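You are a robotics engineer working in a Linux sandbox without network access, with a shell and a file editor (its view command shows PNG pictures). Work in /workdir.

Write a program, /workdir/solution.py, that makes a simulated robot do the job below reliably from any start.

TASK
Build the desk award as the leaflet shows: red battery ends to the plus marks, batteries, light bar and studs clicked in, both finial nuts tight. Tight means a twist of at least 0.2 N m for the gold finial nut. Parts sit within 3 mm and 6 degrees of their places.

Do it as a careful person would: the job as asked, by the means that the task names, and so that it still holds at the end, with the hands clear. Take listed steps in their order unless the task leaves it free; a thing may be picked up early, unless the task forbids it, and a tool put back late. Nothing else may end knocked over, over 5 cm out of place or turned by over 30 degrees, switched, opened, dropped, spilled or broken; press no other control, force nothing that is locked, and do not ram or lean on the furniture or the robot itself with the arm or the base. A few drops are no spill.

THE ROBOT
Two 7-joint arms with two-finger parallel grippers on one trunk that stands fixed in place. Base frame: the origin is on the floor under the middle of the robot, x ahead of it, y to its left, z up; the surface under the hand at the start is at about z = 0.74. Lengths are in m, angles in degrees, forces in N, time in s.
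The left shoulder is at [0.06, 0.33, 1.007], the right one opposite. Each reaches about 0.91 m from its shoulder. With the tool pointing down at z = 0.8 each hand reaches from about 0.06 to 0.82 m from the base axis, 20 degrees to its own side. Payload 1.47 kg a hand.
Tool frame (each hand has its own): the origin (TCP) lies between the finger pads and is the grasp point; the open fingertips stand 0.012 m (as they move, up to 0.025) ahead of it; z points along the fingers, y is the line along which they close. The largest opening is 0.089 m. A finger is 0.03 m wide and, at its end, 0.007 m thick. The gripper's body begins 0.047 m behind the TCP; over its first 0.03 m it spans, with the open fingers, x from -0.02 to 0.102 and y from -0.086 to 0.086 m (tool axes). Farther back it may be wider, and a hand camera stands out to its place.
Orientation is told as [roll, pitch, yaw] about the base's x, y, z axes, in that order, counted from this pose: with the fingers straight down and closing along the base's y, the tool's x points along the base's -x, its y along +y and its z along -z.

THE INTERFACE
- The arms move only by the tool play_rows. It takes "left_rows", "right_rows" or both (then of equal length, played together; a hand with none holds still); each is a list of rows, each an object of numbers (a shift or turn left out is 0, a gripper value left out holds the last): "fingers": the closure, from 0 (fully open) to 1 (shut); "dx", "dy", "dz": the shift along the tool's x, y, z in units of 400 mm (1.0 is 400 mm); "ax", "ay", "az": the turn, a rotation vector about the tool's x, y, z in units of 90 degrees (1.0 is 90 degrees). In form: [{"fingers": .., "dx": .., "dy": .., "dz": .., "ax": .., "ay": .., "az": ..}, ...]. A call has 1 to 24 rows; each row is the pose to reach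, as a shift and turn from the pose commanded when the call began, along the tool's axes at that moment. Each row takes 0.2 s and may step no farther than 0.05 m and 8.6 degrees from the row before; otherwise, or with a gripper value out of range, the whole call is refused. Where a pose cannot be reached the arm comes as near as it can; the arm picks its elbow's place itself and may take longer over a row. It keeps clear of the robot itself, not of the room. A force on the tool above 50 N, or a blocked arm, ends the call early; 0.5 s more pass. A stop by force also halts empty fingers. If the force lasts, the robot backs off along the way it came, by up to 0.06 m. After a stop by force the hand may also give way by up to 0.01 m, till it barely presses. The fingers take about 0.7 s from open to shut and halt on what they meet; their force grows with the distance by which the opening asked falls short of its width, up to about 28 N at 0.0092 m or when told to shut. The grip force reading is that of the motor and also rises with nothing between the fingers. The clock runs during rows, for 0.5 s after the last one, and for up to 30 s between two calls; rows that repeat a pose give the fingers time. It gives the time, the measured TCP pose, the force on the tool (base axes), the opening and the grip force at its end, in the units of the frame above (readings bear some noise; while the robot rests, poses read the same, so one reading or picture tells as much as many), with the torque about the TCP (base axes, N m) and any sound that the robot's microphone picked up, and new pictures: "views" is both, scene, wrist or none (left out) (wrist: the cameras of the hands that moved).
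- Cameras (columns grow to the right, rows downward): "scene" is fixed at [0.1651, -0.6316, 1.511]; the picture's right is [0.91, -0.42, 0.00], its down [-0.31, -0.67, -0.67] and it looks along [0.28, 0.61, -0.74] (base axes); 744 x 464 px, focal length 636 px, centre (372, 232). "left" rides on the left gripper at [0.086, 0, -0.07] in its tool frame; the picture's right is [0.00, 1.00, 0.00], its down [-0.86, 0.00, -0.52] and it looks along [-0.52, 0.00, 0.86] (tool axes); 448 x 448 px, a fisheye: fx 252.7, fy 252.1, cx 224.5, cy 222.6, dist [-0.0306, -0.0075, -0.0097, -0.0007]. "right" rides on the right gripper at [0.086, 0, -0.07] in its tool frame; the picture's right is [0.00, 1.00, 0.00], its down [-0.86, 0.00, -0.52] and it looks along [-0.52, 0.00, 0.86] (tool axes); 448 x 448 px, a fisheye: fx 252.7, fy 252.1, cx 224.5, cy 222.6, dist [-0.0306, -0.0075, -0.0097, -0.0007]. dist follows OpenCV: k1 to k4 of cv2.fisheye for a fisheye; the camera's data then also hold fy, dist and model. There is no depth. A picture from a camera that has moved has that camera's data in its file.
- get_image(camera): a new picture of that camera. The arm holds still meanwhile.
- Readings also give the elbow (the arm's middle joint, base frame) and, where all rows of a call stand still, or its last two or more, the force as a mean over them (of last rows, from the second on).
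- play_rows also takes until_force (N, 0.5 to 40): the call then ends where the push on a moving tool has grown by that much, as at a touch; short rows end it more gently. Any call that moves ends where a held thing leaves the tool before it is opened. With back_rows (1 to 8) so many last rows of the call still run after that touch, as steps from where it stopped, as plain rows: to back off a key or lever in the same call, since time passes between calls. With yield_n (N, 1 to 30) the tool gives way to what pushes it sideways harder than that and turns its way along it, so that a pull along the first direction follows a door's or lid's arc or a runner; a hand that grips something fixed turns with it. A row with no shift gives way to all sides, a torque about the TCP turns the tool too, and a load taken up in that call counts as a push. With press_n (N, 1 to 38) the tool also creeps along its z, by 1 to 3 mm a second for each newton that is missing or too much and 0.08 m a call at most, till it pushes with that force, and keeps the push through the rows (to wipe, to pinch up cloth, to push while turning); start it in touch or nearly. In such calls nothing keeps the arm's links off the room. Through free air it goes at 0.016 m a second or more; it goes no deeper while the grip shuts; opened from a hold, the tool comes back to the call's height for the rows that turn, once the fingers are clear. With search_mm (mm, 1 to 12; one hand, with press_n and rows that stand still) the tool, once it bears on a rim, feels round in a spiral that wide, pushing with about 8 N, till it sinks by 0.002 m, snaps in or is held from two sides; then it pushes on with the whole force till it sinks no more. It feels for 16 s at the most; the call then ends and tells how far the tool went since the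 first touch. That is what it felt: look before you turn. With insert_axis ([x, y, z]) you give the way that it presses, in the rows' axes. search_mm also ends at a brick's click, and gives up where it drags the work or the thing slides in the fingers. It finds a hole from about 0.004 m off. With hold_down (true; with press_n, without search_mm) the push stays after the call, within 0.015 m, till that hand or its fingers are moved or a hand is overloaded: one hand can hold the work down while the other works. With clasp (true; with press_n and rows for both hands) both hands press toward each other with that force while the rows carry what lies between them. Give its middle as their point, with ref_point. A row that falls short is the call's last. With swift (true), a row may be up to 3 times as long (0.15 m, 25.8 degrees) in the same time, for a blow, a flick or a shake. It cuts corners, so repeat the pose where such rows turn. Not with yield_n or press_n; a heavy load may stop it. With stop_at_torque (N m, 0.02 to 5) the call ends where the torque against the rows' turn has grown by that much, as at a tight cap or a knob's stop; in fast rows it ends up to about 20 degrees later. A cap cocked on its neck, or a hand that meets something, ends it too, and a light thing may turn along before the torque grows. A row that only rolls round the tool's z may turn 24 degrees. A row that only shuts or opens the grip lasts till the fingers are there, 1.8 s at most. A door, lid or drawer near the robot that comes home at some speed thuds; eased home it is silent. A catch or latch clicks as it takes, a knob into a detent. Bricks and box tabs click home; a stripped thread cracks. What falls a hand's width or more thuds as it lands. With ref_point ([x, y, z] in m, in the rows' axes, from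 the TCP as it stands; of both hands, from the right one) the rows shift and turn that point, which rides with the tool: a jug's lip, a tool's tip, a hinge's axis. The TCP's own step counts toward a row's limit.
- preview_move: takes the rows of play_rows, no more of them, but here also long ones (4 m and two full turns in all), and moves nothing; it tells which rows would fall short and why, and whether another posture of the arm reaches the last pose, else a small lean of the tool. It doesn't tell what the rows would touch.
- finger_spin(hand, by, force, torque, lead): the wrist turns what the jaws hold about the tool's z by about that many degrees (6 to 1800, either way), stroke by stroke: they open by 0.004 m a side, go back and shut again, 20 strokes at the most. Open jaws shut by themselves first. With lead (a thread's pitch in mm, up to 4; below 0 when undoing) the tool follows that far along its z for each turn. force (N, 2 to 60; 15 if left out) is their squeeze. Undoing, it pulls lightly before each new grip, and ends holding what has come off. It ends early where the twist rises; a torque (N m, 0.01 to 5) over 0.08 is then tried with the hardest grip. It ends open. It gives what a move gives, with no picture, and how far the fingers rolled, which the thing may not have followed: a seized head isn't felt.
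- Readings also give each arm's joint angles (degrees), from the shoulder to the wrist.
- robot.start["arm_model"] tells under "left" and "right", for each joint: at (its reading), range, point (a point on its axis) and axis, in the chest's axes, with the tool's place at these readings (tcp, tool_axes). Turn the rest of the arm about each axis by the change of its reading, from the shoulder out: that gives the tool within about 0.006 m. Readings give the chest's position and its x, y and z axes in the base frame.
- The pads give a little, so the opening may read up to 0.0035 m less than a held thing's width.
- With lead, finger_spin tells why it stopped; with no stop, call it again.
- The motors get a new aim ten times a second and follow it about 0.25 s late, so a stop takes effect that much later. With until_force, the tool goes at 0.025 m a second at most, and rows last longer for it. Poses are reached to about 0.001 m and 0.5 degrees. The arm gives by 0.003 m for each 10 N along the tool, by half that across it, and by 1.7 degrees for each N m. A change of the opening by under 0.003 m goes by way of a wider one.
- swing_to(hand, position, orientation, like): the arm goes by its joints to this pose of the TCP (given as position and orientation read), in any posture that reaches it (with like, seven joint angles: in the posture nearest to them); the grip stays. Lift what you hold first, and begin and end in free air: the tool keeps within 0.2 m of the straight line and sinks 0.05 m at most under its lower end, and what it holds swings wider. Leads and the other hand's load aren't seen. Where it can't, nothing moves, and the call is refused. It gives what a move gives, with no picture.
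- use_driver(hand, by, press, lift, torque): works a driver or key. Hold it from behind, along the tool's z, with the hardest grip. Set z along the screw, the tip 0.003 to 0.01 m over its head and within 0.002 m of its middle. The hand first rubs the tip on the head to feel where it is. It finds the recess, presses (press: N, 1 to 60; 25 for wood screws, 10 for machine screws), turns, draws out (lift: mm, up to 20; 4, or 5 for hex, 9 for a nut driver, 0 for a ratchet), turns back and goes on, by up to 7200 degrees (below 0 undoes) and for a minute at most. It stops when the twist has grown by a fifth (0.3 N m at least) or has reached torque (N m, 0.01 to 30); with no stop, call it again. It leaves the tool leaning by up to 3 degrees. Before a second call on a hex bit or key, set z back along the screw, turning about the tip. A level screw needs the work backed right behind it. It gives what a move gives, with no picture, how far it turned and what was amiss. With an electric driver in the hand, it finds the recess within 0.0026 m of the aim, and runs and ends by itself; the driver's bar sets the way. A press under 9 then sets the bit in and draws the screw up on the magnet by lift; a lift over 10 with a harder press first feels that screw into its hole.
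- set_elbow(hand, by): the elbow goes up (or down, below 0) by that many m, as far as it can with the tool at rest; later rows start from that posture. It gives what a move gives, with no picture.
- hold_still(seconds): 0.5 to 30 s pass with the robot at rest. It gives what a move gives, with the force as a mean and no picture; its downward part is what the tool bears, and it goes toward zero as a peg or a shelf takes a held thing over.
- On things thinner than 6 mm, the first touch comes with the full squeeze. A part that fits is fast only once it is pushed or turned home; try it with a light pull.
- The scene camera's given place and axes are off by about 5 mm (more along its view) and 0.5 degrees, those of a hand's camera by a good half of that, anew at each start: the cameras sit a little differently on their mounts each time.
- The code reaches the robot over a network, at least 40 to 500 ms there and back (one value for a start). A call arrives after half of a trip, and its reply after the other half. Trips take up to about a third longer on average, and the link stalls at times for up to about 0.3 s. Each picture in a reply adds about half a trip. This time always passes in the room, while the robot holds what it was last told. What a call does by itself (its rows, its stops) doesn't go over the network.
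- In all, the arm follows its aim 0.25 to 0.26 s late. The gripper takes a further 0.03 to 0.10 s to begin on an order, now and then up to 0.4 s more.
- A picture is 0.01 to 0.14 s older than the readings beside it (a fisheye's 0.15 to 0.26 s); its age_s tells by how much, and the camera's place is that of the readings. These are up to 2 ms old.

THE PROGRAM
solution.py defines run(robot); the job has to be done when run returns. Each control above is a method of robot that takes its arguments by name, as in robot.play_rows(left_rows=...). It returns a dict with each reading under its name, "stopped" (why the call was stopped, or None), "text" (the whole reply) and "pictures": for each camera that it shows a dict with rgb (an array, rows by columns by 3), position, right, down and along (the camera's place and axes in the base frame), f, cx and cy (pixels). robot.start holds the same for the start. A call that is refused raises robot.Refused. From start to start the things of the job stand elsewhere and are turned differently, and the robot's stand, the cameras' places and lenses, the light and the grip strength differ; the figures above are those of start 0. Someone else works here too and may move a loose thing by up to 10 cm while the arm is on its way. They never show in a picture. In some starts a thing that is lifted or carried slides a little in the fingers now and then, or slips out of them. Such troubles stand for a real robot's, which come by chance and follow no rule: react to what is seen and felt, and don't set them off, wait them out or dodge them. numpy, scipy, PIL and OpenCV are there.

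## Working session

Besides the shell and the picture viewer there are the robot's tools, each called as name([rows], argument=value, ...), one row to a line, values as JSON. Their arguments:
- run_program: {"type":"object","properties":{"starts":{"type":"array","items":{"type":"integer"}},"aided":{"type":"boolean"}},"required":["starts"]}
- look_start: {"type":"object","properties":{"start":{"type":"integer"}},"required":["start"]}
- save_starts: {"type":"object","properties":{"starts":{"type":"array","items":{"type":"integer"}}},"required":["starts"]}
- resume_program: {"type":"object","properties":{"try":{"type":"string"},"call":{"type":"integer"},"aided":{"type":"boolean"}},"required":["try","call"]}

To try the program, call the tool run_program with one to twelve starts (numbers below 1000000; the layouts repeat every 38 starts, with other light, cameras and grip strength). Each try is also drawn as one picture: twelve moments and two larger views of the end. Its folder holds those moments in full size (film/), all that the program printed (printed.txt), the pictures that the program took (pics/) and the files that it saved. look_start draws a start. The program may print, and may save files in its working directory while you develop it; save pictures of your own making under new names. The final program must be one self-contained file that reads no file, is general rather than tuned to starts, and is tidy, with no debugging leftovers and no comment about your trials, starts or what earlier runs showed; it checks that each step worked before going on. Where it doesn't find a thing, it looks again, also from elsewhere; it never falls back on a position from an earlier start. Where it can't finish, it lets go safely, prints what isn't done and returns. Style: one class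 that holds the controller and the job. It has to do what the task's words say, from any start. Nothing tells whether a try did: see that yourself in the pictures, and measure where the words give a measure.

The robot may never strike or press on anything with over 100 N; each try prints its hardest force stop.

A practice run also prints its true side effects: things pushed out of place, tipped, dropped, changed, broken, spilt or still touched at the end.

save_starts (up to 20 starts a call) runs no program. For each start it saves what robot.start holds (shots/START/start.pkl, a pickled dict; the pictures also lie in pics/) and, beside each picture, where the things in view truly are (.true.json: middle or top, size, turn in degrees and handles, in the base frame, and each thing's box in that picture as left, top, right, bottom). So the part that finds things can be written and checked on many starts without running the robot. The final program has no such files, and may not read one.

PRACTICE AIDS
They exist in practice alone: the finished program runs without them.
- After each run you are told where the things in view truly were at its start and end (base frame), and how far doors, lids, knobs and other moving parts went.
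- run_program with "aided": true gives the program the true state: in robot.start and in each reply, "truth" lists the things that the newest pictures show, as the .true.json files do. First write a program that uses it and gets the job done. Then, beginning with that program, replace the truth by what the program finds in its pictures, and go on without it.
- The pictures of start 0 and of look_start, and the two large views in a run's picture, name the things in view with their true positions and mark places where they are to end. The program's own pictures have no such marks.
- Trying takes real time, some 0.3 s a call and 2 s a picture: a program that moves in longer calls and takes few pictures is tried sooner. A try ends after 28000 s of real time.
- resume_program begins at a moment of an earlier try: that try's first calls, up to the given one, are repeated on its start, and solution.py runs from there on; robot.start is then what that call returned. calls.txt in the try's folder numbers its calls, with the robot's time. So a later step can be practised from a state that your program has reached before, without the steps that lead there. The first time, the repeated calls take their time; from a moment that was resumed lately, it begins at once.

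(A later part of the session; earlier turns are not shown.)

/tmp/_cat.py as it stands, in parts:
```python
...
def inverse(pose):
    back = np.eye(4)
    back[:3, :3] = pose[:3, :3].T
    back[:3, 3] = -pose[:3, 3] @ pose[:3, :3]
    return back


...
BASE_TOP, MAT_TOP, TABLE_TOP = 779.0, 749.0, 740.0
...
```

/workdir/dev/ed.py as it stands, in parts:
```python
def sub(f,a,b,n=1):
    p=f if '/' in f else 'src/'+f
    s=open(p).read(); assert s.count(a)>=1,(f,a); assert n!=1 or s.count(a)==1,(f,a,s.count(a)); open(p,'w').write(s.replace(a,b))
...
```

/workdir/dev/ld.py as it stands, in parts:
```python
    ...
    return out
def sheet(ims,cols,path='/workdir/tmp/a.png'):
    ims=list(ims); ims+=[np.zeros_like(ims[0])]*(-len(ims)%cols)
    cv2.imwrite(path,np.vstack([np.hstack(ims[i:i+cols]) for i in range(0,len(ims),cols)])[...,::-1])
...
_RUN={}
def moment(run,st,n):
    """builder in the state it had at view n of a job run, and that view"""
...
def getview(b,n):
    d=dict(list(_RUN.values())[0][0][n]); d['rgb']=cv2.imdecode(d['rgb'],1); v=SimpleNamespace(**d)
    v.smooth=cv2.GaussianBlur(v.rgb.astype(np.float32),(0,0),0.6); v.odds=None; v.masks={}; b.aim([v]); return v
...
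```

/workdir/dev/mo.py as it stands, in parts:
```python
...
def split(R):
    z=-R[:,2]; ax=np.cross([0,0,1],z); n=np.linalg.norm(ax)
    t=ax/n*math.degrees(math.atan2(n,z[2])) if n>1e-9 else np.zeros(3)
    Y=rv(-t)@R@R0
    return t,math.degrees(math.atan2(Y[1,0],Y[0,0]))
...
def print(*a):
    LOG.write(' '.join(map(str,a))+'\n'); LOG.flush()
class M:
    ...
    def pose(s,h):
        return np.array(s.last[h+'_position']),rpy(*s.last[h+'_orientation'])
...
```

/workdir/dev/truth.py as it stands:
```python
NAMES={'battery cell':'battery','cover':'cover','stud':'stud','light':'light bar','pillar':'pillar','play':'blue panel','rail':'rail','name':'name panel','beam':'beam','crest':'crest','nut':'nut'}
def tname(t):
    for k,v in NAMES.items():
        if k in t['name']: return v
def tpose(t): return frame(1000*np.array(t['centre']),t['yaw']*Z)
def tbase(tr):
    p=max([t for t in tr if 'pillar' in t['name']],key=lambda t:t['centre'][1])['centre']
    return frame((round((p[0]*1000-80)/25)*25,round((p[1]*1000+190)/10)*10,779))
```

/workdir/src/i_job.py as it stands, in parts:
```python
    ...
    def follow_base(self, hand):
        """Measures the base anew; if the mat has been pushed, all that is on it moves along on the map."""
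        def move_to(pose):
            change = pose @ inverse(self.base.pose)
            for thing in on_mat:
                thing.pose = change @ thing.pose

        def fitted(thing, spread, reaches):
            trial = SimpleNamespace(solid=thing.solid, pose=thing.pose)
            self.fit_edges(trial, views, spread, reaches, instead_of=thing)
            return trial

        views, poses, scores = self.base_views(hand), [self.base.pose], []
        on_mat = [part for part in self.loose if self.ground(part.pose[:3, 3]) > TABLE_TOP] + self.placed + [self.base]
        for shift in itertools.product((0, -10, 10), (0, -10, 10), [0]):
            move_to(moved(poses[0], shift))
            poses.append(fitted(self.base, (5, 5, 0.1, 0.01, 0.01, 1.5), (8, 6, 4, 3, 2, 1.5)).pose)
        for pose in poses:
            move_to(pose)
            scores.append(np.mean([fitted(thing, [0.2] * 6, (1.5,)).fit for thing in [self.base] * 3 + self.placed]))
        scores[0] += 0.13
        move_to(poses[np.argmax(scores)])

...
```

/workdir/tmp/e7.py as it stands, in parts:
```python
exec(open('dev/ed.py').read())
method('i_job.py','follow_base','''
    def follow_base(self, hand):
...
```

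run_program(starts=[316,317,318,319,320,321,322,323,324,325,326,327], aided=false)

```text
start 316: the program ran to its end; ended at 1765 s after 628 calls; force stops 0; side effects: none; picture: runs/026_start316/film.png
truly, at the start (base frame, m): maple battery cover middle [0.32, 0.33, 0.76], turned -90.0 degrees; grooved maple pillar middle [0.555, -0.11, 0.809], turned -90.0 degrees; grooved maple pillar middle [0.555, -0.18, 0.809], turned 90.0 degrees; blue play panel middle [0.549, 0.33, 0.784], turned -90.0 degrees; walnut middle rail middle [0.416, 0.288, 0.755], turned 109.0 degrees; gold name panel middle [0.244, 0.356, 0.746], turned -101.0 degrees; walnut top beam middle [0.353, 0.08, 0.756], turned -90.0 degrees; gold star crest middle [0.5, -0.25, 0.78], turned -90.0 degrees; green battery cell middle [0.339, -0.043, 0.756], turned -3.0 degrees; green battery cell middle [0.483, -0.061, 0.756], turned -162.0 degrees; green battery cell middle [0.284, -0.297, 0.747], turned 179.0 degrees; blue star stud middle [0.272, -0.001, 0.754], turned 26.0 degrees; blue star stud middle [0.338, -0.119, 0.754], turned 94.0 degrees; blue star stud middle [0.465, -0.285, 0.754], turned 2.0 degrees; gold finial nut middle [0.333, -0.345, 0.754], turned 105.0 degrees; gold finial nut middle [0.462, -0.221, 0.763], turned 27.0 degrees
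truly, at the end (base frame, m): maple battery cover middle [0.449, 0.08, 0.785], turned 90.0 degrees; grooved maple pillar middle [0.506, 0.156, 0.834], turned -91.0 degrees; grooved maple pillar middle [0.506, 0.005, 0.834], turned 90.0 degrees; blue play panel middle [0.505, 0.08, 0.824], turned -90.0 degrees; walnut middle rail middle [0.506, 0.08, 0.866], turned 90.0 degrees; walnut top beam middle [0.506, 0.08, 0.901], turned -90.0 degrees; white light bar middle [0.506, 0.08, 0.781], turned -90.0 degrees
Setback with the name panel: the left arm falls short
Setback with the name panel: the left arm falls short
Setback with the name panel: the left arm falls short
Setback with the name panel: no way is seen to take the name panel
Setback with the name panel: no way is seen to take the name panel
Setback with the name panel: the left arm falls short
Setback with the name panel: no way is seen to take the name panel
The award is built.

start 317: the program ran to its end; ended at 1305 s after 486 calls; force stops 0; side effects: none; picture: runs/026_start317/film.png
truly, at the start (base frame, m): maple battery cover middle [0.42, 0.28, 0.76], turned -90.0 degrees; grooved maple pillar middle [0.655, -0.16, 0.809], turned -90.0 degrees; grooved maple pillar middle [0.655, -0.23, 0.809], turned 90.0 degrees; blue play panel middle [0.649, 0.28, 0.784], turned -90.0 degrees; walnut middle rail middle [0.547, 0.286, 0.755], turned -96.0 degrees; gold name panel middle [0.471, 0.326, 0.759], turned 93.0 degrees; walnut top beam middle [0.474, -0.024, 0.756], turned 89.0 degrees; gold star crest middle [0.6, -0.3, 0.78], turned -90.0 degrees; green battery cell middle [0.435, -0.413, 0.747], turned 105.0 degrees; green battery cell middle [0.398, -0.287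, 0.756], turned 9.0 degrees; green battery cell middle [0.668, -0.397, 0.747], turned 0.0 degrees; blue star stud middle [0.566, -0.329, 0.754], turned -138.0 degrees; blue star stud middle [0.568, -0.183, 0.754], turned 135.0 degrees; blue star stud middle [0.65, -0.277, 0.754], turned -102.0 degrees; gold finial nut middle [0.352, 0.049, 0.758], turned -24.0 degrees; gold finial nut middle [0.419, -0.099, 0.763], turned -160.0 degrees
truly, at the end (base frame, m): maple battery cover middle [0.548, 0.03, 0.785], turned -90.0 degrees; grooved maple pillar middle [0.606, 0.106, 0.834], turned -90.0 degrees; grooved maple pillar middle [0.606, -0.044, 0.834], turned 92.0 degrees; blue play panel middle [0.605, 0.031, 0.824], turned -90.0 degrees; walnut middle rail middle [0.605, 0.031, 0.866], turned -90.0 degrees; walnut top beam middle [0.606, 0.031, 0.901], turned 90.0 degrees; gold star crest middle [0.606, 0.031, 0.929], turned -90.0 degrees; blue star stud middle [0.548, 0.08, 0.797], turned -91.0 degrees; blue star stud middle [0.548, 0.03, 0.797], turned 126.0 degrees; blue star stud middle [0.548, -0.02, 0.797], turned 125.0 degrees; gold finial nut middle [0.606, -0.044, 0.922], turned -28.0 degrees; gold finial nut middle [0.606, 0.106, 0.922], turned -144.0 degrees; white light bar middle [0.606, 0.031, 0.781], turned -90.0 degrees
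Setback with the name panel: stopped in row 7 (left hand): the held thing left the tool
The award is built.

start 318: the program ran to its end; ended at 1292 s after 476 calls; force stops 0; side effects: none; picture: runs/026_start318/film.png
truly, at the start (base frame, m): maple battery cover middle [0.27, 0.33, 0.76], turned -90.0 degrees; grooved maple pillar middle [0.505, -0.11, 0.809], turned -90.0 degrees; grooved maple pillar middle [0.505, -0.18, 0.809], turned 90.0 degrees; blue play panel middle [0.499, 0.33, 0.784], turned -90.0 degrees; walnut middle rail middle [0.579, 0.331, 0.755], turned -78.0 degrees; gold name panel middle [0.325, 0.288, 0.759], turned 96.0 degrees; walnut top beam middle [0.303, 0.08, 0.756], turned -90.0 degrees; gold star crest middle [0.45, -0.25, 0.78], turned -90.0 degrees; green battery cell middle [0.262, -0.056, 0.756], turned 76.0 degrees; green battery cell middle [0.292, -0.313, 0.752], turned 109.0 degrees; green battery cell middle [0.438, -0.151, 0.756], turned 13.0 degrees; blue star stud middle [0.301, -0.25, 0.754], turned 2.0 degrees; blue star stud middle [0.417, -0.196, 0.754], turned -110.0 degrees; blue star stud middle [0.34, -0.16, 0.754], turned 76.0 degrees; gold finial nut middle [0.458, -0.095, 0.763], turned 75.0 degrees; gold finial nut middle [0.587, -0.329, 0.754], turned -171.0 degrees
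truly, at the end (base frame, m): maple battery cover middle [0.399, 0.081, 0.785], turned -90.0 degrees; grooved maple pillar middle [0.457, 0.155, 0.834], turned -90.0 degrees; grooved maple pillar middle [0.456, 0.005, 0.834], turned 90.0 degrees; blue play panel middle [0.456, 0.08, 0.824], turned -90.0 degrees; walnut middle rail middle [0.456, 0.08, 0.866], turned -90.0 degrees; gold name panel middle [0.456, 0.08, 0.882], turned 90.0 degrees; walnut top beam middle [0.456, 0.079, 0.901], turned -90.0 degrees; gold star crest middle [0.456, 0.079, 0.929], turned -90.0 degrees; blue star stud middle [0.399, 0.081, 0.797], turned -18.0 degrees; blue star stud middle [0.4, 0.131, 0.797], turned -18.0 degrees; blue star stud middle [0.399, 0.031, 0.797], turned -19.0 degrees; gold finial nut middle [0.456, 0.155, 0.922], turned 84.0 degrees; gold finial nut middle [0.456, 0.005, 0.922], turned -99.0 degrees; white light bar middle [0.456, 0.08, 0.781], turned -90.0 degrees
The award is built.

start 319: the program ran to its end; ended at 1385 s after 500 calls; force stops 0; side effects: none; picture: runs/026_start319/film.png
truly, at the start (base frame, m): maple battery cover middle [0.26, 0.416, 0.757], turned 89.0 degrees; grooved maple pillar middle [0.505, -0.11, 0.809], turned -90.0 degrees; grooved maple pillar middle [0.505, -0.18, 0.809], turned 90.0 degrees; blue play panel middle [0.499, 0.33, 0.784], turned -90.0 degrees; walnut middle rail middle [0.321, 0.267, 0.755], turned -168.0 degrees; gold name panel middle [0.567, 0.385, 0.759], turned 109.0 degrees; walnut top beam middle [0.303, 0.08, 0.756], turned -90.0 degrees; gold star crest middle [0.45, -0.25, 0.78], turned -90.0 degrees; green battery cell middle [0.319, -0.111, 0.756], turned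 24.0 degrees; green battery cell middle [0.249, 0.036, 0.756], turned 17.0 degrees; green battery cell middle [0.394, -0.143, 0.756], turned 88.0 degrees; blue star stud middle [0.295, -0.186, 0.754], turned 5.0 degrees; blue star stud middle [0.283, -0.297, 0.751], turned 1.0 degrees; blue star stud middle [0.328, -0.057, 0.754], turned 15.0 degrees; gold finial nut middle [0.227, -0.044, 0.763], turned 124.0 degrees; gold finial nut middle [0.224, -0.195, 0.763], turned -94.0 degrees
truly, at the end (base frame, m): maple battery cover middle [0.4, 0.08, 0.785], turned -90.0 degrees; grooved maple pillar middle [0.456, 0.155, 0.834], turned -90.0 degrees; grooved maple pillar middle [0.457, 0.005, 0.834], turned 88.0 degrees; blue play panel middle [0.456, 0.08, 0.824], turned -90.0 degrees; walnut middle rail middle [0.456, 0.08, 0.866], turned 90.0 degrees; gold name panel middle [0.456, 0.08, 0.882], turned 90.0 degrees; walnut top beam middle [0.456, 0.08, 0.901], turned -90.0 degrees; gold star crest middle [0.456, 0.079, 0.929], turned -90.0 degrees; blue star stud middle [0.4, 0.08, 0.797], turned 54.0 degrees; blue star stud middle [0.4, 0.03, 0.797], turned -162.0 degrees; blue star stud middle [0.4, 0.13, 0.797], turned 54.0 degrees; gold finial nut middle [0.456, 0.155, 0.922], turned 136.0 degrees; gold finial nut middle [0.457, 0.005, 0.922], turned -111.0 degrees; white light bar middle [0.456, 0.08, 0.781], turned 90.0 degrees
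The award is built.

start 320: the program ran to its end; ended at 1398 s after 535 calls; force stops 0; side effects: none; picture: runs/026_start320/film.png
truly, at the start (base frame, m): maple battery cover middle [0.37, 0.18, 0.76], turned -90.0 degrees; grooved maple pillar middle [0.605, -0.26, 0.809], turned -90.0 degrees; grooved maple pillar middle [0.605, -0.33, 0.809], turned 90.0 degrees; blue play panel middle [0.599, 0.18, 0.784], turned -90.0 degrees; walnut middle rail middle [0.483, 0.206, 0.755], turned 92.0 degrees; gold name panel middle [0.682, 0.212, 0.759], turned 127.0 degrees; walnut top beam middle [0.403, -0.07, 0.756], turned -90.0 degrees; gold star crest middle [0.55, -0.4, 0.78], turned -90.0 degrees; green battery cell middle [0.346, -0.348, 0.756], turned -56.0 degrees; green battery cell middle [0.327, -0.243, 0.756], turned 77.0 degrees; green battery cell middle [0.348, -0.174, 0.756], turned 2.0 degrees; blue star stud middle [0.378, -0.21, 0.754], turned -2.0 degrees; blue star stud middle [0.35, -0.419, 0.754], turned 71.0 degrees; blue star stud middle [0.45, -0.331, 0.754], turned -58.0 degrees; gold finial nut middle [0.429, -0.258, 0.763], turned -148.0 degrees; gold finial nut middle [0.566, -0.527, 0.754], turned 132.0 degrees
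truly, at the end (base frame, m): maple battery cover middle [0.499, -0.07, 0.785], turned -90.0 degrees; grooved maple pillar middle [0.557, 0.004, 0.834], turned -89.0 degrees; grooved maple pillar middle [0.556, -0.146, 0.834], turned 90.0 degrees; blue play panel middle [0.556, -0.071, 0.824], turned -90.0 degrees; walnut middle rail middle [0.556, -0.071, 0.866], turned 90.0 degrees; gold name panel middle [0.557, -0.071, 0.882], turned 90.0 degrees; walnut top beam middle [0.557, -0.07, 0.901], turned -90.0 degrees; blue star stud middle [0.499, -0.12, 0.797], turned -91.0 degrees; blue star stud middle [0.499, -0.07, 0.797], turned 54.0 degrees; blue star stud middle [0.499, -0.02, 0.797], turned -19.0 degrees; gold finial nut middle [0.556, -0.146, 0.922], turned -67.0 degrees; white light bar middle [0.556, -0.071, 0.781], turned -90.0 degrees
The award is built.

start 321: the program ran to its end; ended at 1614 s after 517 calls; force stops 0; side effects: none; picture: runs/026_start321/film.png
truly, at the start (base frame, m): maple battery cover middle [0.32, 0.23, 0.76], turned -90.0 degrees; grooved maple pillar middle [0.555, -0.21, 0.809], turned -90.0 degrees; grooved maple pillar middle [0.555, -0.28, 0.809], turned 90.0 degrees; blue play panel middle [0.549, 0.23, 0.784], turned -90.0 degrees; walnut middle rail middle [0.51, 0.201, 0.755], turned -88.0 degrees; gold name panel middle [0.638, 0.21, 0.759], turned -112.0 degrees; walnut top beam middle [0.353, -0.02, 0.756], turned -90.0 degrees; gold star crest middle [0.5, -0.35, 0.78], turned -90.0 degrees; green battery cell middle [0.291, -0.326, 0.756], turned 155.0 degrees; green battery cell middle [0.571, -0.405, 0.752], turned -73.0 degrees; green battery cell middle [0.433, -0.245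, 0.756], turned -118.0 degrees; blue star stud middle [0.429, -0.381, 0.754], turned -166.0 degrees; blue star stud middle [0.376, -0.369, 0.754], turned 19.0 degrees; blue star stud middle [0.502, -0.26, 0.754], turned -45.0 degrees; gold finial nut middle [0.549, -0.332, 0.763], turned 34.0 degrees; gold finial nut middle [0.41, -0.465, 0.754], turned -53.0 degrees
truly, at the end (base frame, m): maple battery cover middle [0.45, -0.02, 0.785], turned -90.0 degrees; grooved maple pillar middle [0.507, 0.055, 0.834], turned -90.0 degrees; grooved maple pillar middle [0.507, -0.095, 0.834], turned 91.0 degrees; blue play panel middle [0.506, -0.02, 0.824], turned -90.0 degrees; walnut middle rail middle [0.506, -0.02, 0.866], turned 90.0 degrees; walnut top beam middle [0.507, -0.02, 0.901], turned -90.0 degrees; gold star crest middle [0.507, -0.02, 0.929], turned 90.0 degrees; blue star stud middle [0.45, 0.03, 0.797], turned -91.0 degrees; blue star stud middle [0.45, -0.02, 0.797], turned 54.0 degrees; blue star stud middle [0.45, -0.07, 0.797], turned -31.0 degrees; gold finial nut middle [0.507, 0.055, 0.922], turned 99.0 degrees; gold finial nut middle [0.506, -0.095, 0.922], turned 60.0 degrees; white light bar middle [0.507, -0.02, 0.781], turned -90.0 degrees
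Setback with the nut: stopped in row 9 (right hand): the held thing left the tool
The award is built.

start 322: the program ran to its end; ended at 1395 s after 456 calls; force stops 0; side effects: none; picture: runs/026_start322/film.png
truly, at the start (base frame, m): maple battery cover middle [0.27, 0.23, 0.76], turned -90.0 degrees; grooved maple pillar middle [0.505, -0.21, 0.809], turned -90.0 degrees; grooved maple pillar middle [0.505, -0.28, 0.809], turned 90.0 degrees; blue play panel middle [0.499, 0.23, 0.784], turned -90.0 degrees; walnut middle rail middle [0.583, 0.248, 0.755], turned 27.0 degrees; gold name panel middle [0.358, 0.215, 0.759], turned 106.0 degrees; walnut top beam middle [0.318, -0.018, 0.756], turned 79.0 degrees; gold star crest middle [0.45, -0.35, 0.78], turned -90.0 degrees; green battery cell middle [0.28, -0.169, 0.756], turned 28.0 degrees; green battery cell middle [0.496, -0.379, 0.756], turned -4.0 degrees; green battery cell middle [0.279, -0.392, 0.755], turned -105.0 degrees; blue star stud middle [0.199, -0.153, 0.745], turned 105.0 degrees; blue star stud middle [0.199, -0.218, 0.745], turned 153.0 degrees; blue star stud middle [0.403, -0.264, 0.754], turned -120.0 degrees; gold finial nut middle [0.452, -0.213, 0.763], turned -36.0 degrees; gold finial nut middle [0.358, -0.379, 0.763], turned -20.0 degrees
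truly, at the end (base frame, m): maple battery cover middle [0.4, -0.019, 0.785], turned -90.0 degrees; grooved maple pillar middle [0.456, 0.055, 0.834], turned -91.0 degrees; grooved maple pillar middle [0.455, -0.095, 0.834], turned 90.0 degrees; blue play panel middle [0.455, -0.02, 0.824], turned -90.0 degrees; walnut middle rail middle [0.456, -0.02, 0.866], turned -90.0 degrees; gold name panel middle [0.455, -0.02, 0.882], turned 90.0 degrees; walnut top beam middle [0.456, -0.02, 0.901], turned 89.0 degrees; gold star crest middle [0.457, -0.02, 0.929], turned 89.0 degrees; blue star stud middle [0.4, 0.031, 0.797], turned -90.0 degrees; blue star stud middle [0.399, -0.069, 0.797], turned -90.0 degrees; blue star stud middle [0.4, -0.019, 0.797], turned -18.0 degrees; gold finial nut middle [0.456, -0.095, 0.922], turned -27.0 degrees; gold finial nut middle [0.456, 0.055, 0.922], turned 16.0 degrees; white light bar middle [0.456, -0.02, 0.781], turned -90.0 degrees
The award is built.

start 323: the program ran to its end; ended at 1332 s after 511 calls; force stops 0; side effects: none; picture: runs/026_start323/film.png
truly, at the start (base frame, m): maple battery cover middle [0.42, 0.38, 0.76], turned -90.0 degrees; grooved maple pillar middle [0.655, -0.06, 0.809], turned -90.0 degrees; grooved maple pillar middle [0.655, -0.13, 0.809], turned 90.0 degrees; blue play panel middle [0.649, 0.38, 0.784], turned -90.0 degrees; walnut middle rail middle [0.754, 0.283, 0.755], turned 133.0 degrees; gold name panel middle [0.565, 0.335, 0.759], turned -87.0 degrees; walnut top beam middle [0.453, 0.13, 0.756], turned -90.0 degrees; gold star crest middle [0.6, -0.2, 0.78], turned -90.0 degrees; green battery cell middle [0.57, -0.17, 0.756], turned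 94.0 degrees; green battery cell middle [0.609, -0.023, 0.756], turned -175.0 degrees; green battery cell middle [0.546, -0.046, 0.756], turned -46.0 degrees; blue star stud middle [0.367, 0.121, 0.754], turned 32.0 degrees; blue star stud middle [0.359, -0.195, 0.752], turned 173.0 degrees; blue star stud middle [0.354, -0.047, 0.752], turned 100.0 degrees; gold finial nut middle [0.53, -0.276, 0.754], turned -173.0 degrees; gold finial nut middle [0.494, -0.331, 0.754], turned 103.0 degrees
truly, at the end (base frame, m): maple battery cover middle [0.549, 0.13, 0.785], turned 90.0 degrees; grooved maple pillar middle [0.607, 0.205, 0.834], turned -90.0 degrees; grooved maple pillar middle [0.606, 0.055, 0.834], turned 88.0 degrees; blue play panel middle [0.606, 0.13, 0.824], turned -90.0 degrees; walnut middle rail middle [0.606, 0.13, 0.866], turned 90.0 degrees; walnut top beam middle [0.607, 0.129, 0.901], turned -90.0 degrees; gold star crest middle [0.607, 0.128, 0.929], turned -90.0 degrees; blue star stud middle [0.549, 0.08, 0.797], turned 124.0 degrees; gold finial nut middle [0.606, 0.205, 0.922], turned -132.0 degrees; gold finial nut middle [0.606, 0.055, 0.922], turned 123.0 degrees; white light bar middle [0.606, 0.13, 0.781], turned 90.0 degrees
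The award is built.

start 324: the program ran to its end; ended at 1379 s after 683 calls; force stops 0; side effects: none; picture: runs/026_start324/film.png
truly, at the start (base frame, m): maple battery cover middle [0.32, 0.28, 0.76], turned -90.0 degrees; grooved maple pillar middle [0.555, -0.16, 0.809], turned -90.0 degrees; grooved maple pillar middle [0.555, -0.23, 0.809], turned 90.0 degrees; blue play panel middle [0.549, 0.28, 0.784], turned -90.0 degrees; walnut middle rail middle [0.615, 0.27, 0.755], turned 69.0 degrees; gold name panel middle [0.52, 0.177, 0.759], turned -174.0 degrees; walnut top beam middle [0.353, 0.03, 0.756], turned -90.0 degrees; gold star crest middle [0.5, -0.3, 0.78], turned -90.0 degrees; green battery cell middle [0.347, -0.369, 0.747], turned 51.0 degrees; green battery cell middle [0.275, -0.093, 0.756], turned -153.0 degrees; green battery cell middle [0.259, -0.346, 0.747], turned 152.0 degrees; blue star stud middle [0.614, -0.382, 0.745], turned -61.0 degrees; blue star stud middle [0.37, -0.241, 0.754], turned 93.0 degrees; blue star stud middle [0.41, -0.113, 0.754], turned 164.0 degrees; gold finial nut middle [0.297, -0.219, 0.763], turned 75.0 degrees; gold finial nut middle [0.403, -0.321, 0.763], turned 21.0 degrees
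truly, at the end (base frame, m): maple battery cover middle [0.449, 0.03, 0.785], turned -90.0 degrees; grooved maple pillar middle [0.507, 0.105, 0.834], turned -92.0 degrees; grooved maple pillar middle [0.507, -0.045, 0.834], turned 90.0 degrees; blue play panel middle [0.506, 0.03, 0.824], turned -90.0 degrees; walnut middle rail middle [0.507, 0.03, 0.866], turned -90.0 degrees; gold name panel middle [0.507, 0.03, 0.882], turned 90.0 degrees; walnut top beam middle [0.507, 0.031, 0.901], turned -90.0 degrees; gold star crest middle [0.5, -0.3, 0.78], turned -90.0 degrees; blue star stud middle [0.449, 0.08, 0.797], turned 54.0 degrees; blue star stud middle [0.449, 0.03, 0.797], turned 55.0 degrees; blue star stud middle [0.449, -0.02, 0.797], turned -162.0 degrees; gold finial nut middle [0.297, -0.219, 0.763], turned 75.0 degrees; gold finial nut middle [0.447, -0.293, 0.763], turned 28.0 degrees; white light bar middle [0.507, 0.03, 0.781], turned -90.0 degrees
tery is not between the fingers
Setback with the cover: the cover does not sit in its place
Setback with the stud: the stud is not between the fingers
Setback with the stud: the stud does not sit in its place
Setback with the light bar: the light bar does not go in
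Setback with the beam: the beam does not sit in its place
solution.py:403: RuntimeWarning: overflow encountered in multiply
  off_axis = np.sqrt(x * x + y * y) + 1e-9
solution.py:53: RuntimeWarning: overflow encountered in square
  return np.sqrt(np.sum(np.square(vectors), axis=-1))
solution.py:439: RuntimeWarning: overflow encountered in matmul
  close = middle @ middle - np.maximum(lines @ middle, 0) ** 2 < np.sum(np.diff(thing.solid.bounds, axis=0) ** 2) / 4
solution.py:1188: RuntimeWarning: overflow encountered in matmul
  pull = [(prior - thing.pose)[:3, 3] @ axes, turn_of(prior @ inverse(thing.pose)) @ axes]
  r = _umath_linalg.det(a, signature=signature)
Setback with the beam: SVD did not converge
solution.py:35: RuntimeWarning: overflow encountered in matmul
  back[:3, 3] = -pose[:3, 3] @ pose[:3, :3]
solution.py:890: RuntimeWarning: overflow encountered in matmul
  return min((pose @ twin for twin in self.kit[part.name].alike), key=lambda twin: length(turn_of(inverse(twin) @ target)))
solution.py:890: RuntimeWarning: invalid value encountered in matmul
  return min((pose @ twin for twin in self.kit[part.name].alike), key=lambda twin: length(turn_of(inverse(twin) @ target)))
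Setback with the beam: SVD did not converge
Setback with the beam: SVD did not converge
Setback with the beam: SVD did not converge
Setback with the beam: SVD did not converge
Setback with the beam: SVD did not converge
Setback with the beam: SVD did not converge
Setback with the beam: SVD did not converge
Setback with the beam: SVD did not converge
Setback with the beam: SVD did not converge
Setback with the beam: SVD did not converge
Setback with the beam: SVD did not converge
Setback with the beam: SVD did not converge
Setback with the beam: SVD did not converge
Setback with the beam: SVD did not converge
Stopped: SVD did not converge. Not done: beam, crest, nut, nut.
solution.py:745: RuntimeWarning: invalid value encountered in cast
  cv2.fillConvexPoly(heights, cv2.convexHull(np.round(8 * cells).astype(np.int32)), int(10 * height), shift=3)

start 325: the program ran to its end; ended at 1288 s after 425 calls; force stops 0; side effects: none; picture: runs/026_start325/film.png
truly, at the start (base frame, m): maple battery cover middle [0.364, 0.313, 0.757], turned 93.0 degrees; grooved maple pillar middle [0.605, -0.21, 0.809], turned -90.0 degrees; grooved maple pillar middle [0.605, -0.28, 0.809], turned 90.0 degrees; blue play panel middle [0.599, 0.23, 0.784], turned -90.0 degrees; walnut middle rail middle [0.558, 0.14, 0.755], turned -180.0 degrees; gold name panel middle [0.362, 0.151, 0.759], turned -11.0 degrees; walnut top beam middle [0.403, -0.02, 0.756], turned -90.0 degrees; gold star crest middle [0.55, -0.35, 0.78], turned -90.0 degrees; green battery cell middle [0.471, -0.358, 0.756], turned 156.0 degrees; green battery cell middle [0.507, -0.45, 0.747], turned -91.0 degrees; green battery cell middle [0.468, -0.27, 0.756], turned 12.0 degrees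; blue star stud middle [0.331, -0.398, 0.751], turned -100.0 degrees; blue star stud middle [0.6, -0.424, 0.745], turned -9.0 degrees; blue star stud middle [0.396, -0.364, 0.754], turned -93.0 degrees; gold finial nut middle [0.471, -0.216, 0.763], turned 24.0 degrees; gold finial nut middle [0.329, -0.167, 0.763], turned 23.0 degrees
truly, at the end (base frame, m): maple battery cover middle [0.498, -0.019, 0.785], turned 90.0 degrees; grooved maple pillar middle [0.556, 0.056, 0.834], turned -91.0 degrees; grooved maple pillar middle [0.556, -0.095, 0.834], turned 90.0 degrees; blue play panel middle [0.555, -0.02, 0.824], turned -90.0 degrees; walnut middle rail middle [0.555, -0.019, 0.866], turned 90.0 degrees; gold name panel middle [0.555, -0.019, 0.882], turned -90.0 degrees; walnut top beam middle [0.555, -0.019, 0.901], turned -90.0 degrees; gold star crest middle [0.555, -0.019, 0.929], turned 90.0 degrees; blue star stud middle [0.498, -0.069, 0.797], turned -19.0 degrees; blue star stud middle [0.498, -0.019, 0.797], turned -90.0 degrees; blue star stud middle [0.498, 0.031, 0.797], turned -18.0 degrees; gold finial nut middle [0.556, -0.094, 0.922], turned -56.0 degrees; gold finial nut middle [0.556, 0.056, 0.922], turned -37.0 degrees; white light bar middle [0.556, -0.019, 0.781], turned -90.0 degrees
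The award is built.

start 326: the program ran to its end; ended at 1390 s after 521 calls; force stops 0; side effects: none; picture: runs/026_start326/film.png
truly, at the start (base frame, m): maple battery cover middle [0.37, 0.23, 0.76], turned -90.0 degrees; grooved maple pillar middle [0.605, -0.21, 0.809], turned -90.0 degrees; grooved maple pillar middle [0.605, -0.28, 0.809], turned 90.0 degrees; blue play panel middle [0.599, 0.23, 0.784], turned -90.0 degrees; walnut middle rail middle [0.693, 0.17, 0.755], turned 24.0 degrees; gold name panel middle [0.478, 0.238, 0.759], turned -117.0 degrees; walnut top beam middle [0.403, -0.02, 0.756], turned -90.0 degrees; gold star crest middle [0.55, -0.35, 0.78], turned -90.0 degrees; green battery cell middle [0.343, -0.18, 0.756], turned -171.0 degrees; green battery cell middle [0.554, -0.27, 0.756], turned -79.0 degrees; green battery cell middle [0.399, -0.389, 0.756], turned -170.0 degrees; blue star stud middle [0.382, -0.298, 0.754], turned -157.0 degrees; blue star stud middle [0.389, -0.437, 0.745], turned 136.0 degrees; blue star stud middle [0.323, -0.077, 0.754], turned 76.0 degrees; gold finial nut middle [0.521, -0.413, 0.754], turned 42.0 degrees; gold finial nut middle [0.537, -0.208, 0.763], turned -27.0 degrees
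truly, at the end (base frame, m): maple battery cover middle [0.5, -0.02, 0.785], turned -90.0 degrees; grooved maple pillar middle [0.557, 0.056, 0.834], turned -89.0 degrees; grooved maple pillar middle [0.557, -0.095, 0.834], turned 89.0 degrees; blue play panel middle [0.557, -0.019, 0.824], turned -90.0 degrees; walnut middle rail middle [0.558, -0.019, 0.866], turned -90.0 degrees; gold name panel middle [0.558, -0.019, 0.882], turned 90.0 degrees; walnut top beam middle [0.558, -0.02, 0.901], turned -90.0 degrees; gold star crest middle [0.558, -0.02, 0.929], turned 90.0 degrees; blue star stud middle [0.5, -0.07, 0.797], turned -162.0 degrees; blue star stud middle [0.5, -0.02, 0.797], turned -165.0 degrees; blue star stud middle [0.5, 0.03, 0.797], turned 54.0 degrees; gold finial nut middle [0.557, -0.094, 0.922], turned 139.0 degrees; gold finial nut middle [0.557, 0.056, 0.922], turned -16.0 degrees; white light bar middle [0.557, -0.019, 0.781], turned 90.0 degrees
The award is built.

start 327: the program ran to its end; ended at 1056 s after 472 calls; force stops 0; side effects: none; picture: runs/026_start327/film.png
truly, at the start (base frame, m): maple battery cover middle [0.32, 0.18, 0.76], turned -90.0 degrees; grooved maple pillar middle [0.555, -0.26, 0.809], turned -90.0 degrees; grooved maple pillar middle [0.555, -0.33, 0.809], turned 90.0 degrees; blue play panel middle [0.549, 0.18, 0.784], turned -90.0 degrees; walnut middle rail middle [0.241, 0.099, 0.748], turned -84.0 degrees; gold name panel middle [0.645, 0.14, 0.759], turned -131.0 degrees; walnut top beam middle [0.353, -0.07, 0.756], turned -90.0 degrees; gold star crest middle [0.5, -0.4, 0.78], turned -90.0 degrees; green battery cell middle [0.267, -0.223, 0.756], turned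 103.0 degrees; green battery cell middle [0.285, -0.485, 0.747], turned -51.0 degrees; green battery cell middle [0.468, -0.454, 0.753], turned 98.0 degrees; blue star stud middle [0.397, -0.4, 0.754], turned -64.0 degrees; blue star stud middle [0.302, -0.36, 0.754], turned 111.0 degrees; blue star stud middle [0.594, -0.487, 0.745], turned -64.0 degrees; gold finial nut middle [0.433, -0.305, 0.763], turned -67.0 degrees; gold finial nut middle [0.371, -0.216, 0.763], turned 173.0 degrees
truly, at the end (base frame, m): maple battery cover middle [0.449, -0.07, 0.785], turned -90.0 degrees; grooved maple pillar middle [0.506, -0.145, 0.834], turned 88.0 degrees; blue play panel middle [0.505, -0.069, 0.824], turned -90.0 degrees; walnut top beam middle [0.505, -0.069, 0.901], turned -90.0 degrees; gold star crest middle [0.589, -0.109, 0.766], turned 29.0 degrees; blue star stud middle [0.449, -0.07, 0.797], turned -17.0 degrees; blue star stud middle [0.449, -0.12, 0.797], turned 125.0 degrees; blue star stud middle [0.449, -0.02, 0.797], turned -18.0 degrees; gold finial nut middle [0.433, -0.305, 0.763], turned -67.0 degrees; gold finial nut middle [0.371, -0.216, 0.763], turned 173.0 degrees; white light bar middle [0.506, -0.07, 0.781], turned -90.0 degrees
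Setback with the name panel: stopped in row 7 (left hand): the held thing left the tool
Setback with the crest: the crest does not sit in its place
Setback with the crest: the crest is not between the fingers
Setback with the crest: the crest is not between the fingers
Setback with the crest: Non-positive determinant (left-handed or null coordinate frame) in rotation matrix 0: [[0. 0. 0.]
 [0. 0. 0.]
 [0. 0. 0.]].
Setback with the crest: Non-positive determinant (left-handed or null coordinate frame) in rotation matrix 0: [[0. 0. 0.]
 [0. 0. 0.]
 [0. 0. 0.]].
Setback with the crest: Non-positive determinant (left-handed or null coordinate frame) in rotation matrix 0: [[0. 0. 0.]
 [0. 0. 0.]
 [0. 0. 0.]].
Setback with the crest: Non-positive determinant (left-handed or null coordinate frame) in rotation matrix 0: [[0. 0. 0.]
 [0. 0. 0.]
 [0. 0. 0.]].
Setback with the crest: Non-positive determinant (left-handed or null coordinate frame) in rotation matrix 0: [[0. 0. 0.]
 [0. 0. 0.]
 [0. 0. 0.]].
Setback with the crest: Non-positive determinant (left-handed or null coordinate frame) in rotation matrix 0: [[0. 0. 0.]
 [0. 0. 0.]
 [0. 0. 0.]].
Setback with the crest: Non-positive determinant (left-handed or null coordinate frame) in rotation matrix 0: [[0. 0. 0.]
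 [0. 0. 0.]
 [0. 0. 0.]].
Setback with the crest: Non-positive determinant (left-handed or null coordinate frame) in rotation matrix 0: [[0. 0. 0.]
 [0. 0. 0.]
 [0. 0. 0.]].
Setback with the crest: Non-positive determinant (left-handed or null coordinate frame) in rotation matrix 0: [[0. 0. 0.]
 [0. 0. 0.]
 [0. 0. 0.]].
Setback with the crest: Non-positive determinant (left-handed or null coordinate frame) in rotation matrix 0: [[0. 0. 0.]
 [0. 0. 0.]
 [0. 0. 0.]].
Setback with the crest: Non-positive determinant (left-handed or null coordinate frame) in rotation matrix 0: [[0. 0. 0.]
 [0. 0. 0.]
 [0. 0. 0.]].
Setback with the crest: Non-positive determinant (left-handed or null coordinate frame) in rotation matrix 0: [[0. 0. 0.]
 [0. 0. 0.]
 [0. 0. 0.]].
Setback with the crest: Non-positive determinant (left-handed or null coordinate frame) in rotation matrix 0: [[0. 0. 0.]
 [0. 0. 0.]
 [0. 0. 0.]].
Stopped: Non-positive determinant (left-handed or null coordinate frame) in rotation matrix 0: [[0. 0. 0.]
 [0. 0. 0.]
 [0. 0. 0.]].. Not done: crest, nut, nut.
```

```bash
cd /workdir; head -12 runs/026_start324/printed.txt | cut -c1-160; ls runs/026_start324 runs/026_start324/film; ls runs/026_start324/pics | wc -l; ls runs/026_start324/pics | head -6; cat runs/026_start324/pics/$(ls runs/026_start324/pics | grep json | sed -n 5p); sed -n 1,6p runs/026_start324/calls.txt | cut -c1-260
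cat > tmp/t_amp.py <<'EOF'
exec(open('/workdir/dev/ld.py').read())
b,_=moment(25,312,17); V=list(_RUN.values())[0][0]
k=[i for i in range(18,len(V)-3) if V[i]['tag']=='base' and V[i-1]['tag']!='base'][0]
b,_=moment(25,312,k); views=[getview(b,i) for i in range(k,k+3)]; b.base_views=lambda h:views
for n in range(4):
    R=b.base.pose[:3,:3]; print(n,'departure from a rotation: %.1e'%np.abs(R@R.T-np.eye(3)).max(),flush=True)
    try: b.follow_base('left')
    except Exception as e: print(type(e),e); break
EOF
timeout 200 python tmp/t_amp.py 2>&1 | grep -v "Warning\|^  "
```

```text
Setback with the battery: the battery is not between the fingers
Setback with the cover: the cover does not sit in its place
Setback with the stud: the stud is not between the fingers
Setback with the stud: the stud does not sit in its place
Setback with the light bar: the light bar does not go in
Setback with the beam: the beam does not sit in its place
solution.py:403: RuntimeWarning: overflow encountered in multiply
  off_axis = np.sqrt(x * x + y * y) + 1e-9
solution.py:53: RuntimeWarning: overflow encountered in square
  return np.sqrt(np.sum(np.square(vectors), axis=-1))
solution.py:439: RuntimeWarning: overflow encountered in matmul
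  close = middle @ middle - np.maximum(lines @ middle, 0) ** 2 < np.sum(np.diff(thing.solid.bounds, axis=0) ** 2) / 4
runs/026_start324:
calls.txt
film
film.png
pics
printed.txt
solution.py

runs/026_start324/film:
00_0s.png
01_42s.png
02_81s.png
03_156s.png
04_226s.png
05_325s.png
06_449s.png
07_628s.png
08_861s.png
09_1007s.png
10_1180s.png
11_1379s.png
310
000_left.json
000_left.png
000_right.json
000_right.png
000_scene.json
000_scene.png
{"position": [0.3898, 0.3995, 1.0914], "right": [-0.0024, -1.0, -0.0025], "down": [-0.9329, 0.0014, 0.36], "along": [-0.36, 0.0032, -0.9329], "f": 252.7, "cx": 224.5, "cy": 222.6, "fy": 252.1, "dist": [-0.0306, -0.0075, -0.0097, -0.0007], "model": "fisheye", "age_s": 0.208}1 2.1 s play_rows
2 3.4 s set_elbow
3 8.9 s play_rows
4 10.4 s play_rows
5 16.0 s play_rows
6 19.9 s play_rows
0 departure from a rotation: 6.7e-16
1 departure from a rotation: 1.4e-09
2 departure from a rotation: 3.0e-03
<class 'ValueError'> Non-positive determinant (left-handed or null coordinate frame) in rotation matrix 0: [[ 2.00320832e+10 -1.62152563e+10 -1.68088026e+12]
 [-1.62152563e+10  1.31256713e+10  1.36061258e+12]
 [-1.68088026e+12  1.36061258e+12  1.41041670e+14]].
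```

View /workdir/runs/026_start316/film.png

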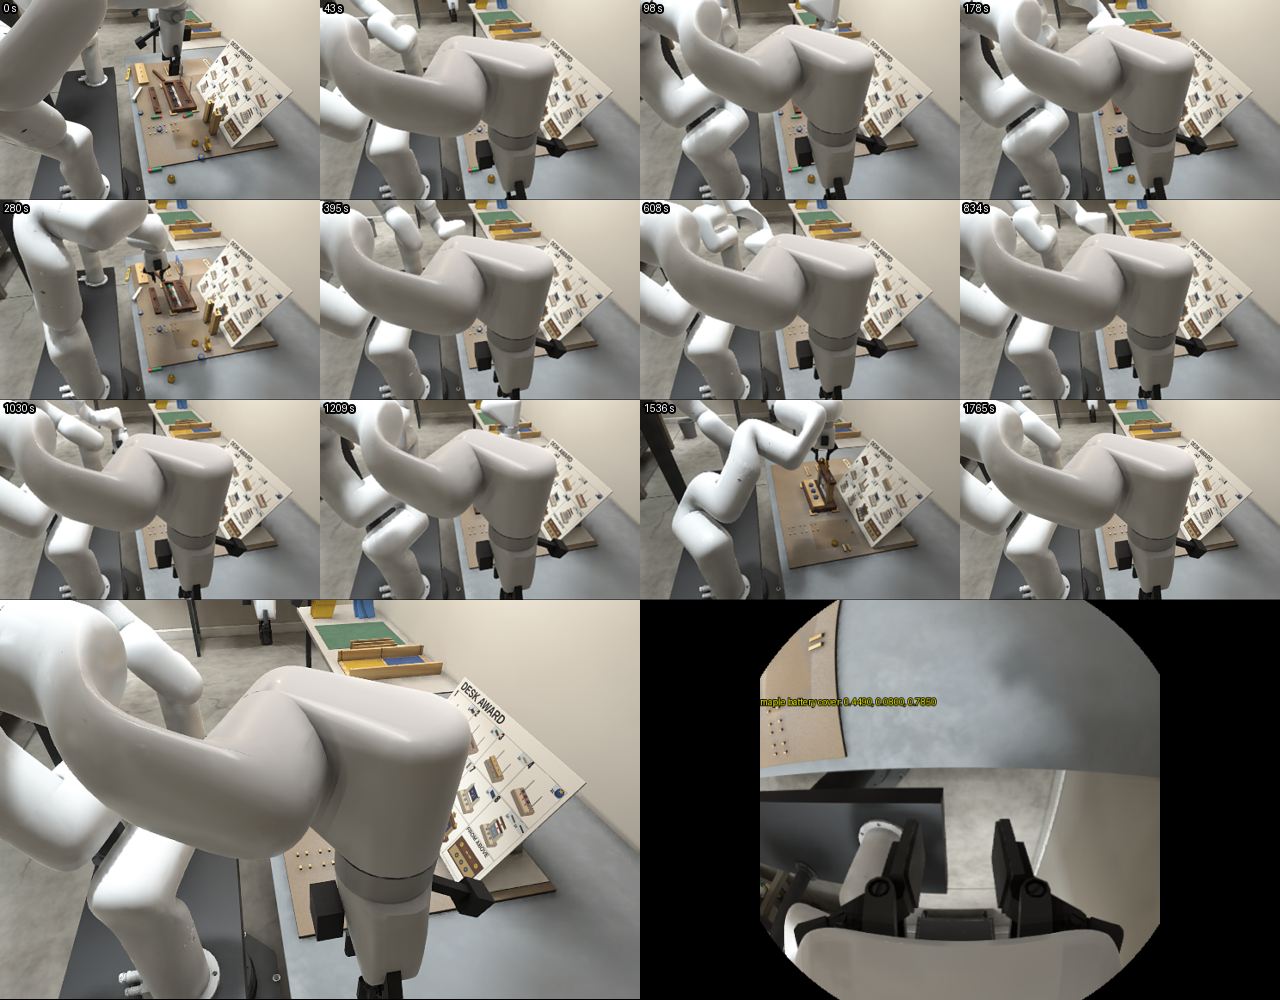

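```bash
cd /workdir; cat > tmp/e8.py <<'EOF'
exec(open('dev/ed.py').read())
sub('i_job.py','''            change = pose @ inverse(self.base.pose)
            for thing in on_mat:
                thing.pose = change @ thing.pose
''','''            self.base.pose = pose
            for part, place in zip(on_mat, places):
                part.pose = pose @ place
''')
sub('i_job.py','''> TABLE_TOP] + self.placed + [self.base]
''','''> TABLE_TOP] + self.placed
        places = [inverse(self.base.pose) @ part.pose for part in on_mat]
''')
EOF
python tmp/e8.py; sed -i 's/range(4)/range(12)/; s/R=b.base.pose\[:3,:3\]/R=b.loose[0].pose[:3,:3]/' tmp/t_amp.py; timeout 200 python tmp/t_amp.py 2>&1 | tail -2
cat > dev/pics.py <<'EOF'
# pics.py run start from to [cols size]: contact sheet of a clean run's pictures
import sys,glob,cv2,numpy as np
run,st,a,b=map(int,sys.argv[1:5]); cols,size=(int(x) for x in sys.argv[5:7]) if len(sys.argv)>5 else (6,300)
F=sorted(f for f in glob.glob('/workdir/runs/%03d_start%d/pics/*.png'%(run,st)) if 'scene' not in f); print(len(F))
ims=[cv2.putText(cv2.resize(cv2.imread(f),(size,size),interpolation=cv2.INTER_AREA),'%d %s'%(i,f.split('/')[-1][:-4]),(3,13),0,.45,(0,255,255)) for i,f in list(enumerate(F))[a:b or None]]
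ims+=[ims[0]*0]*(-len(ims)%cols); cv2.imwrite('/workdir/tmp/a.png',np.vstack([np.hstack(ims[i:i+cols]) for i in range(0,len(ims),cols)]))
EOF
python dev/pics.py 26 327 -32 0 8 250
```

```text
10 departure from a rotation: 1.0e-14
11 departure from a rotation: 1.1e-14
152
```

View /workdir/tmp/a.png

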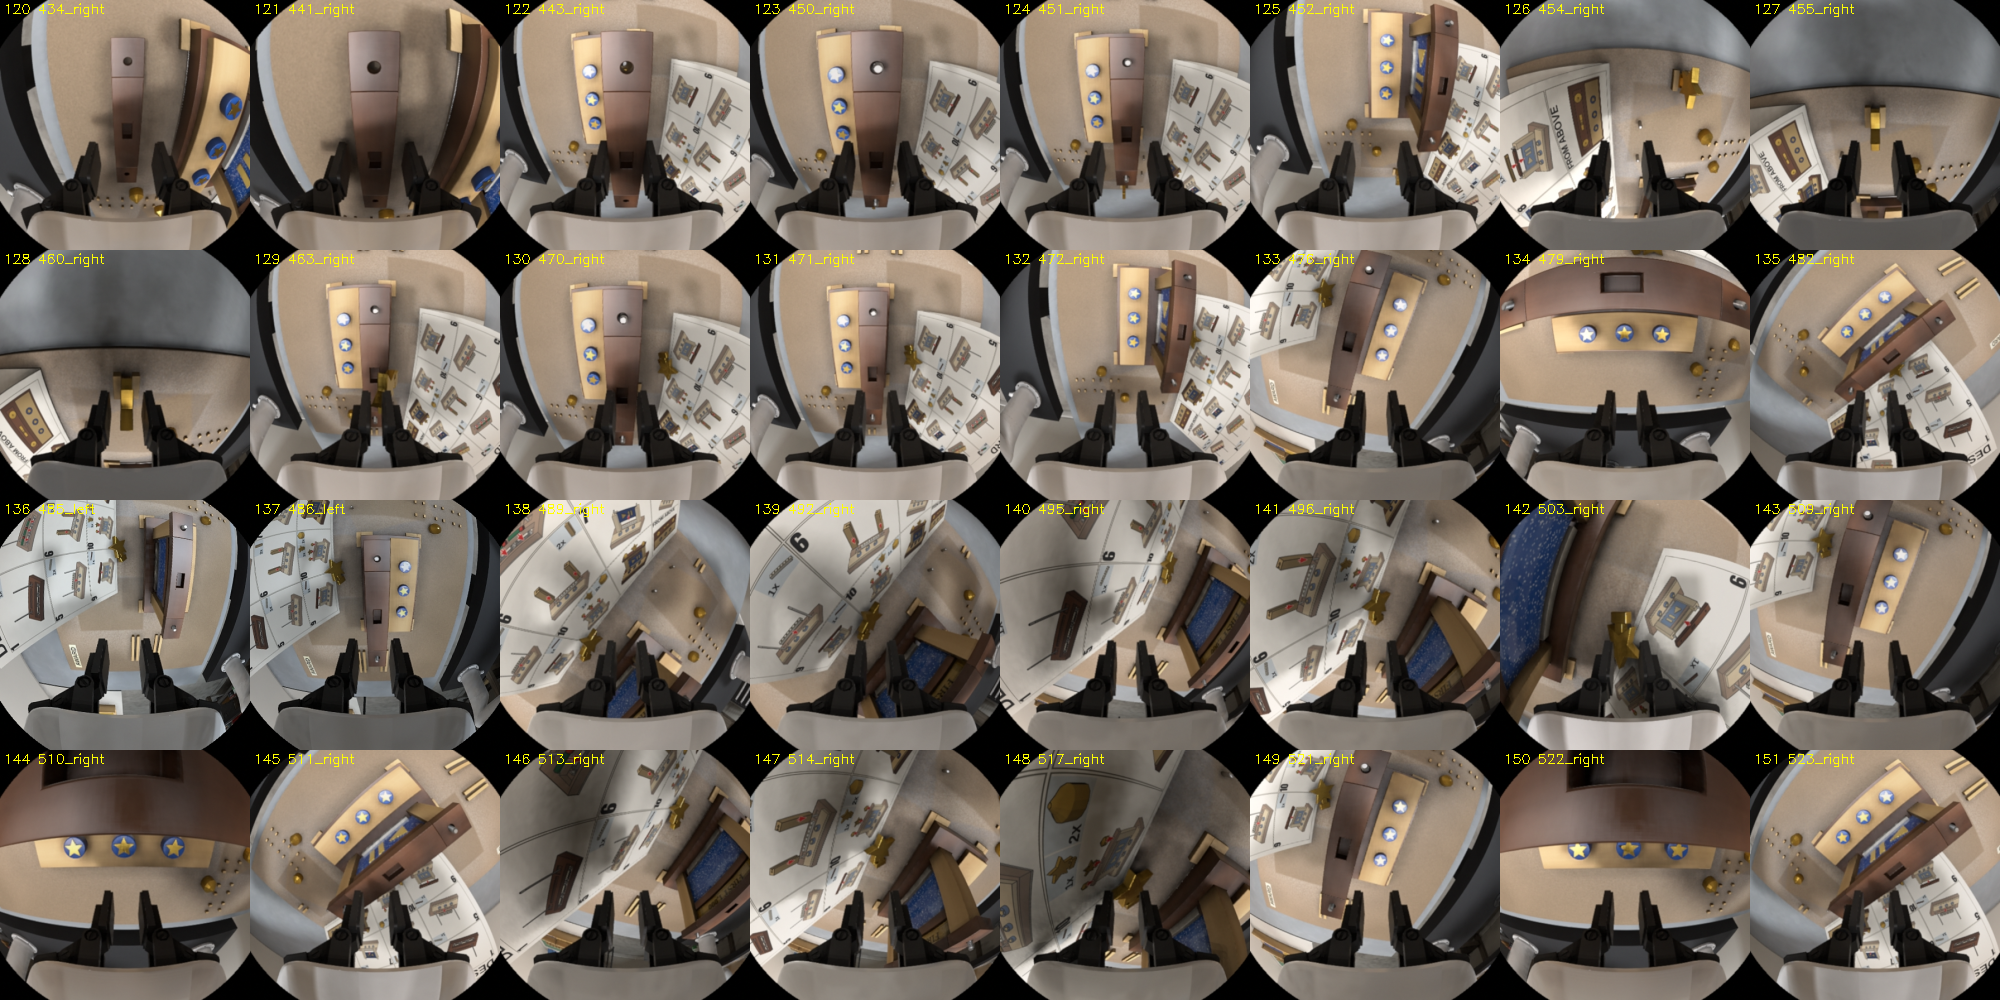

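```bash
cd /workdir; python dev/pics.py 26 324 40 72 8 250; cp tmp/a.png tmp/b.png; python - <<'EOF'
import glob,cv2,numpy as np
ims=[]
for st in (316,317,320,321,323):
    F=sorted(f for f in glob.glob('/workdir/runs/026_start%d/pics/*.png'%st) if 'scene' not in f)
    print(st,len(F))
    ims.append(np.vstack([cv2.putText(cv2.resize(cv2.imread(f),(400,400)),'%d %s'%(st,f.split('/')[-1][:-4]),(3,13),0,.45,(0,255,255)) for f in (F[-1],F[-8])]))
cv2.imwrite('/workdir/tmp/a.png',np.hstack(ims))
EOF
```

```text
154
316 197
317 146
320 153
321 152
323 152
```

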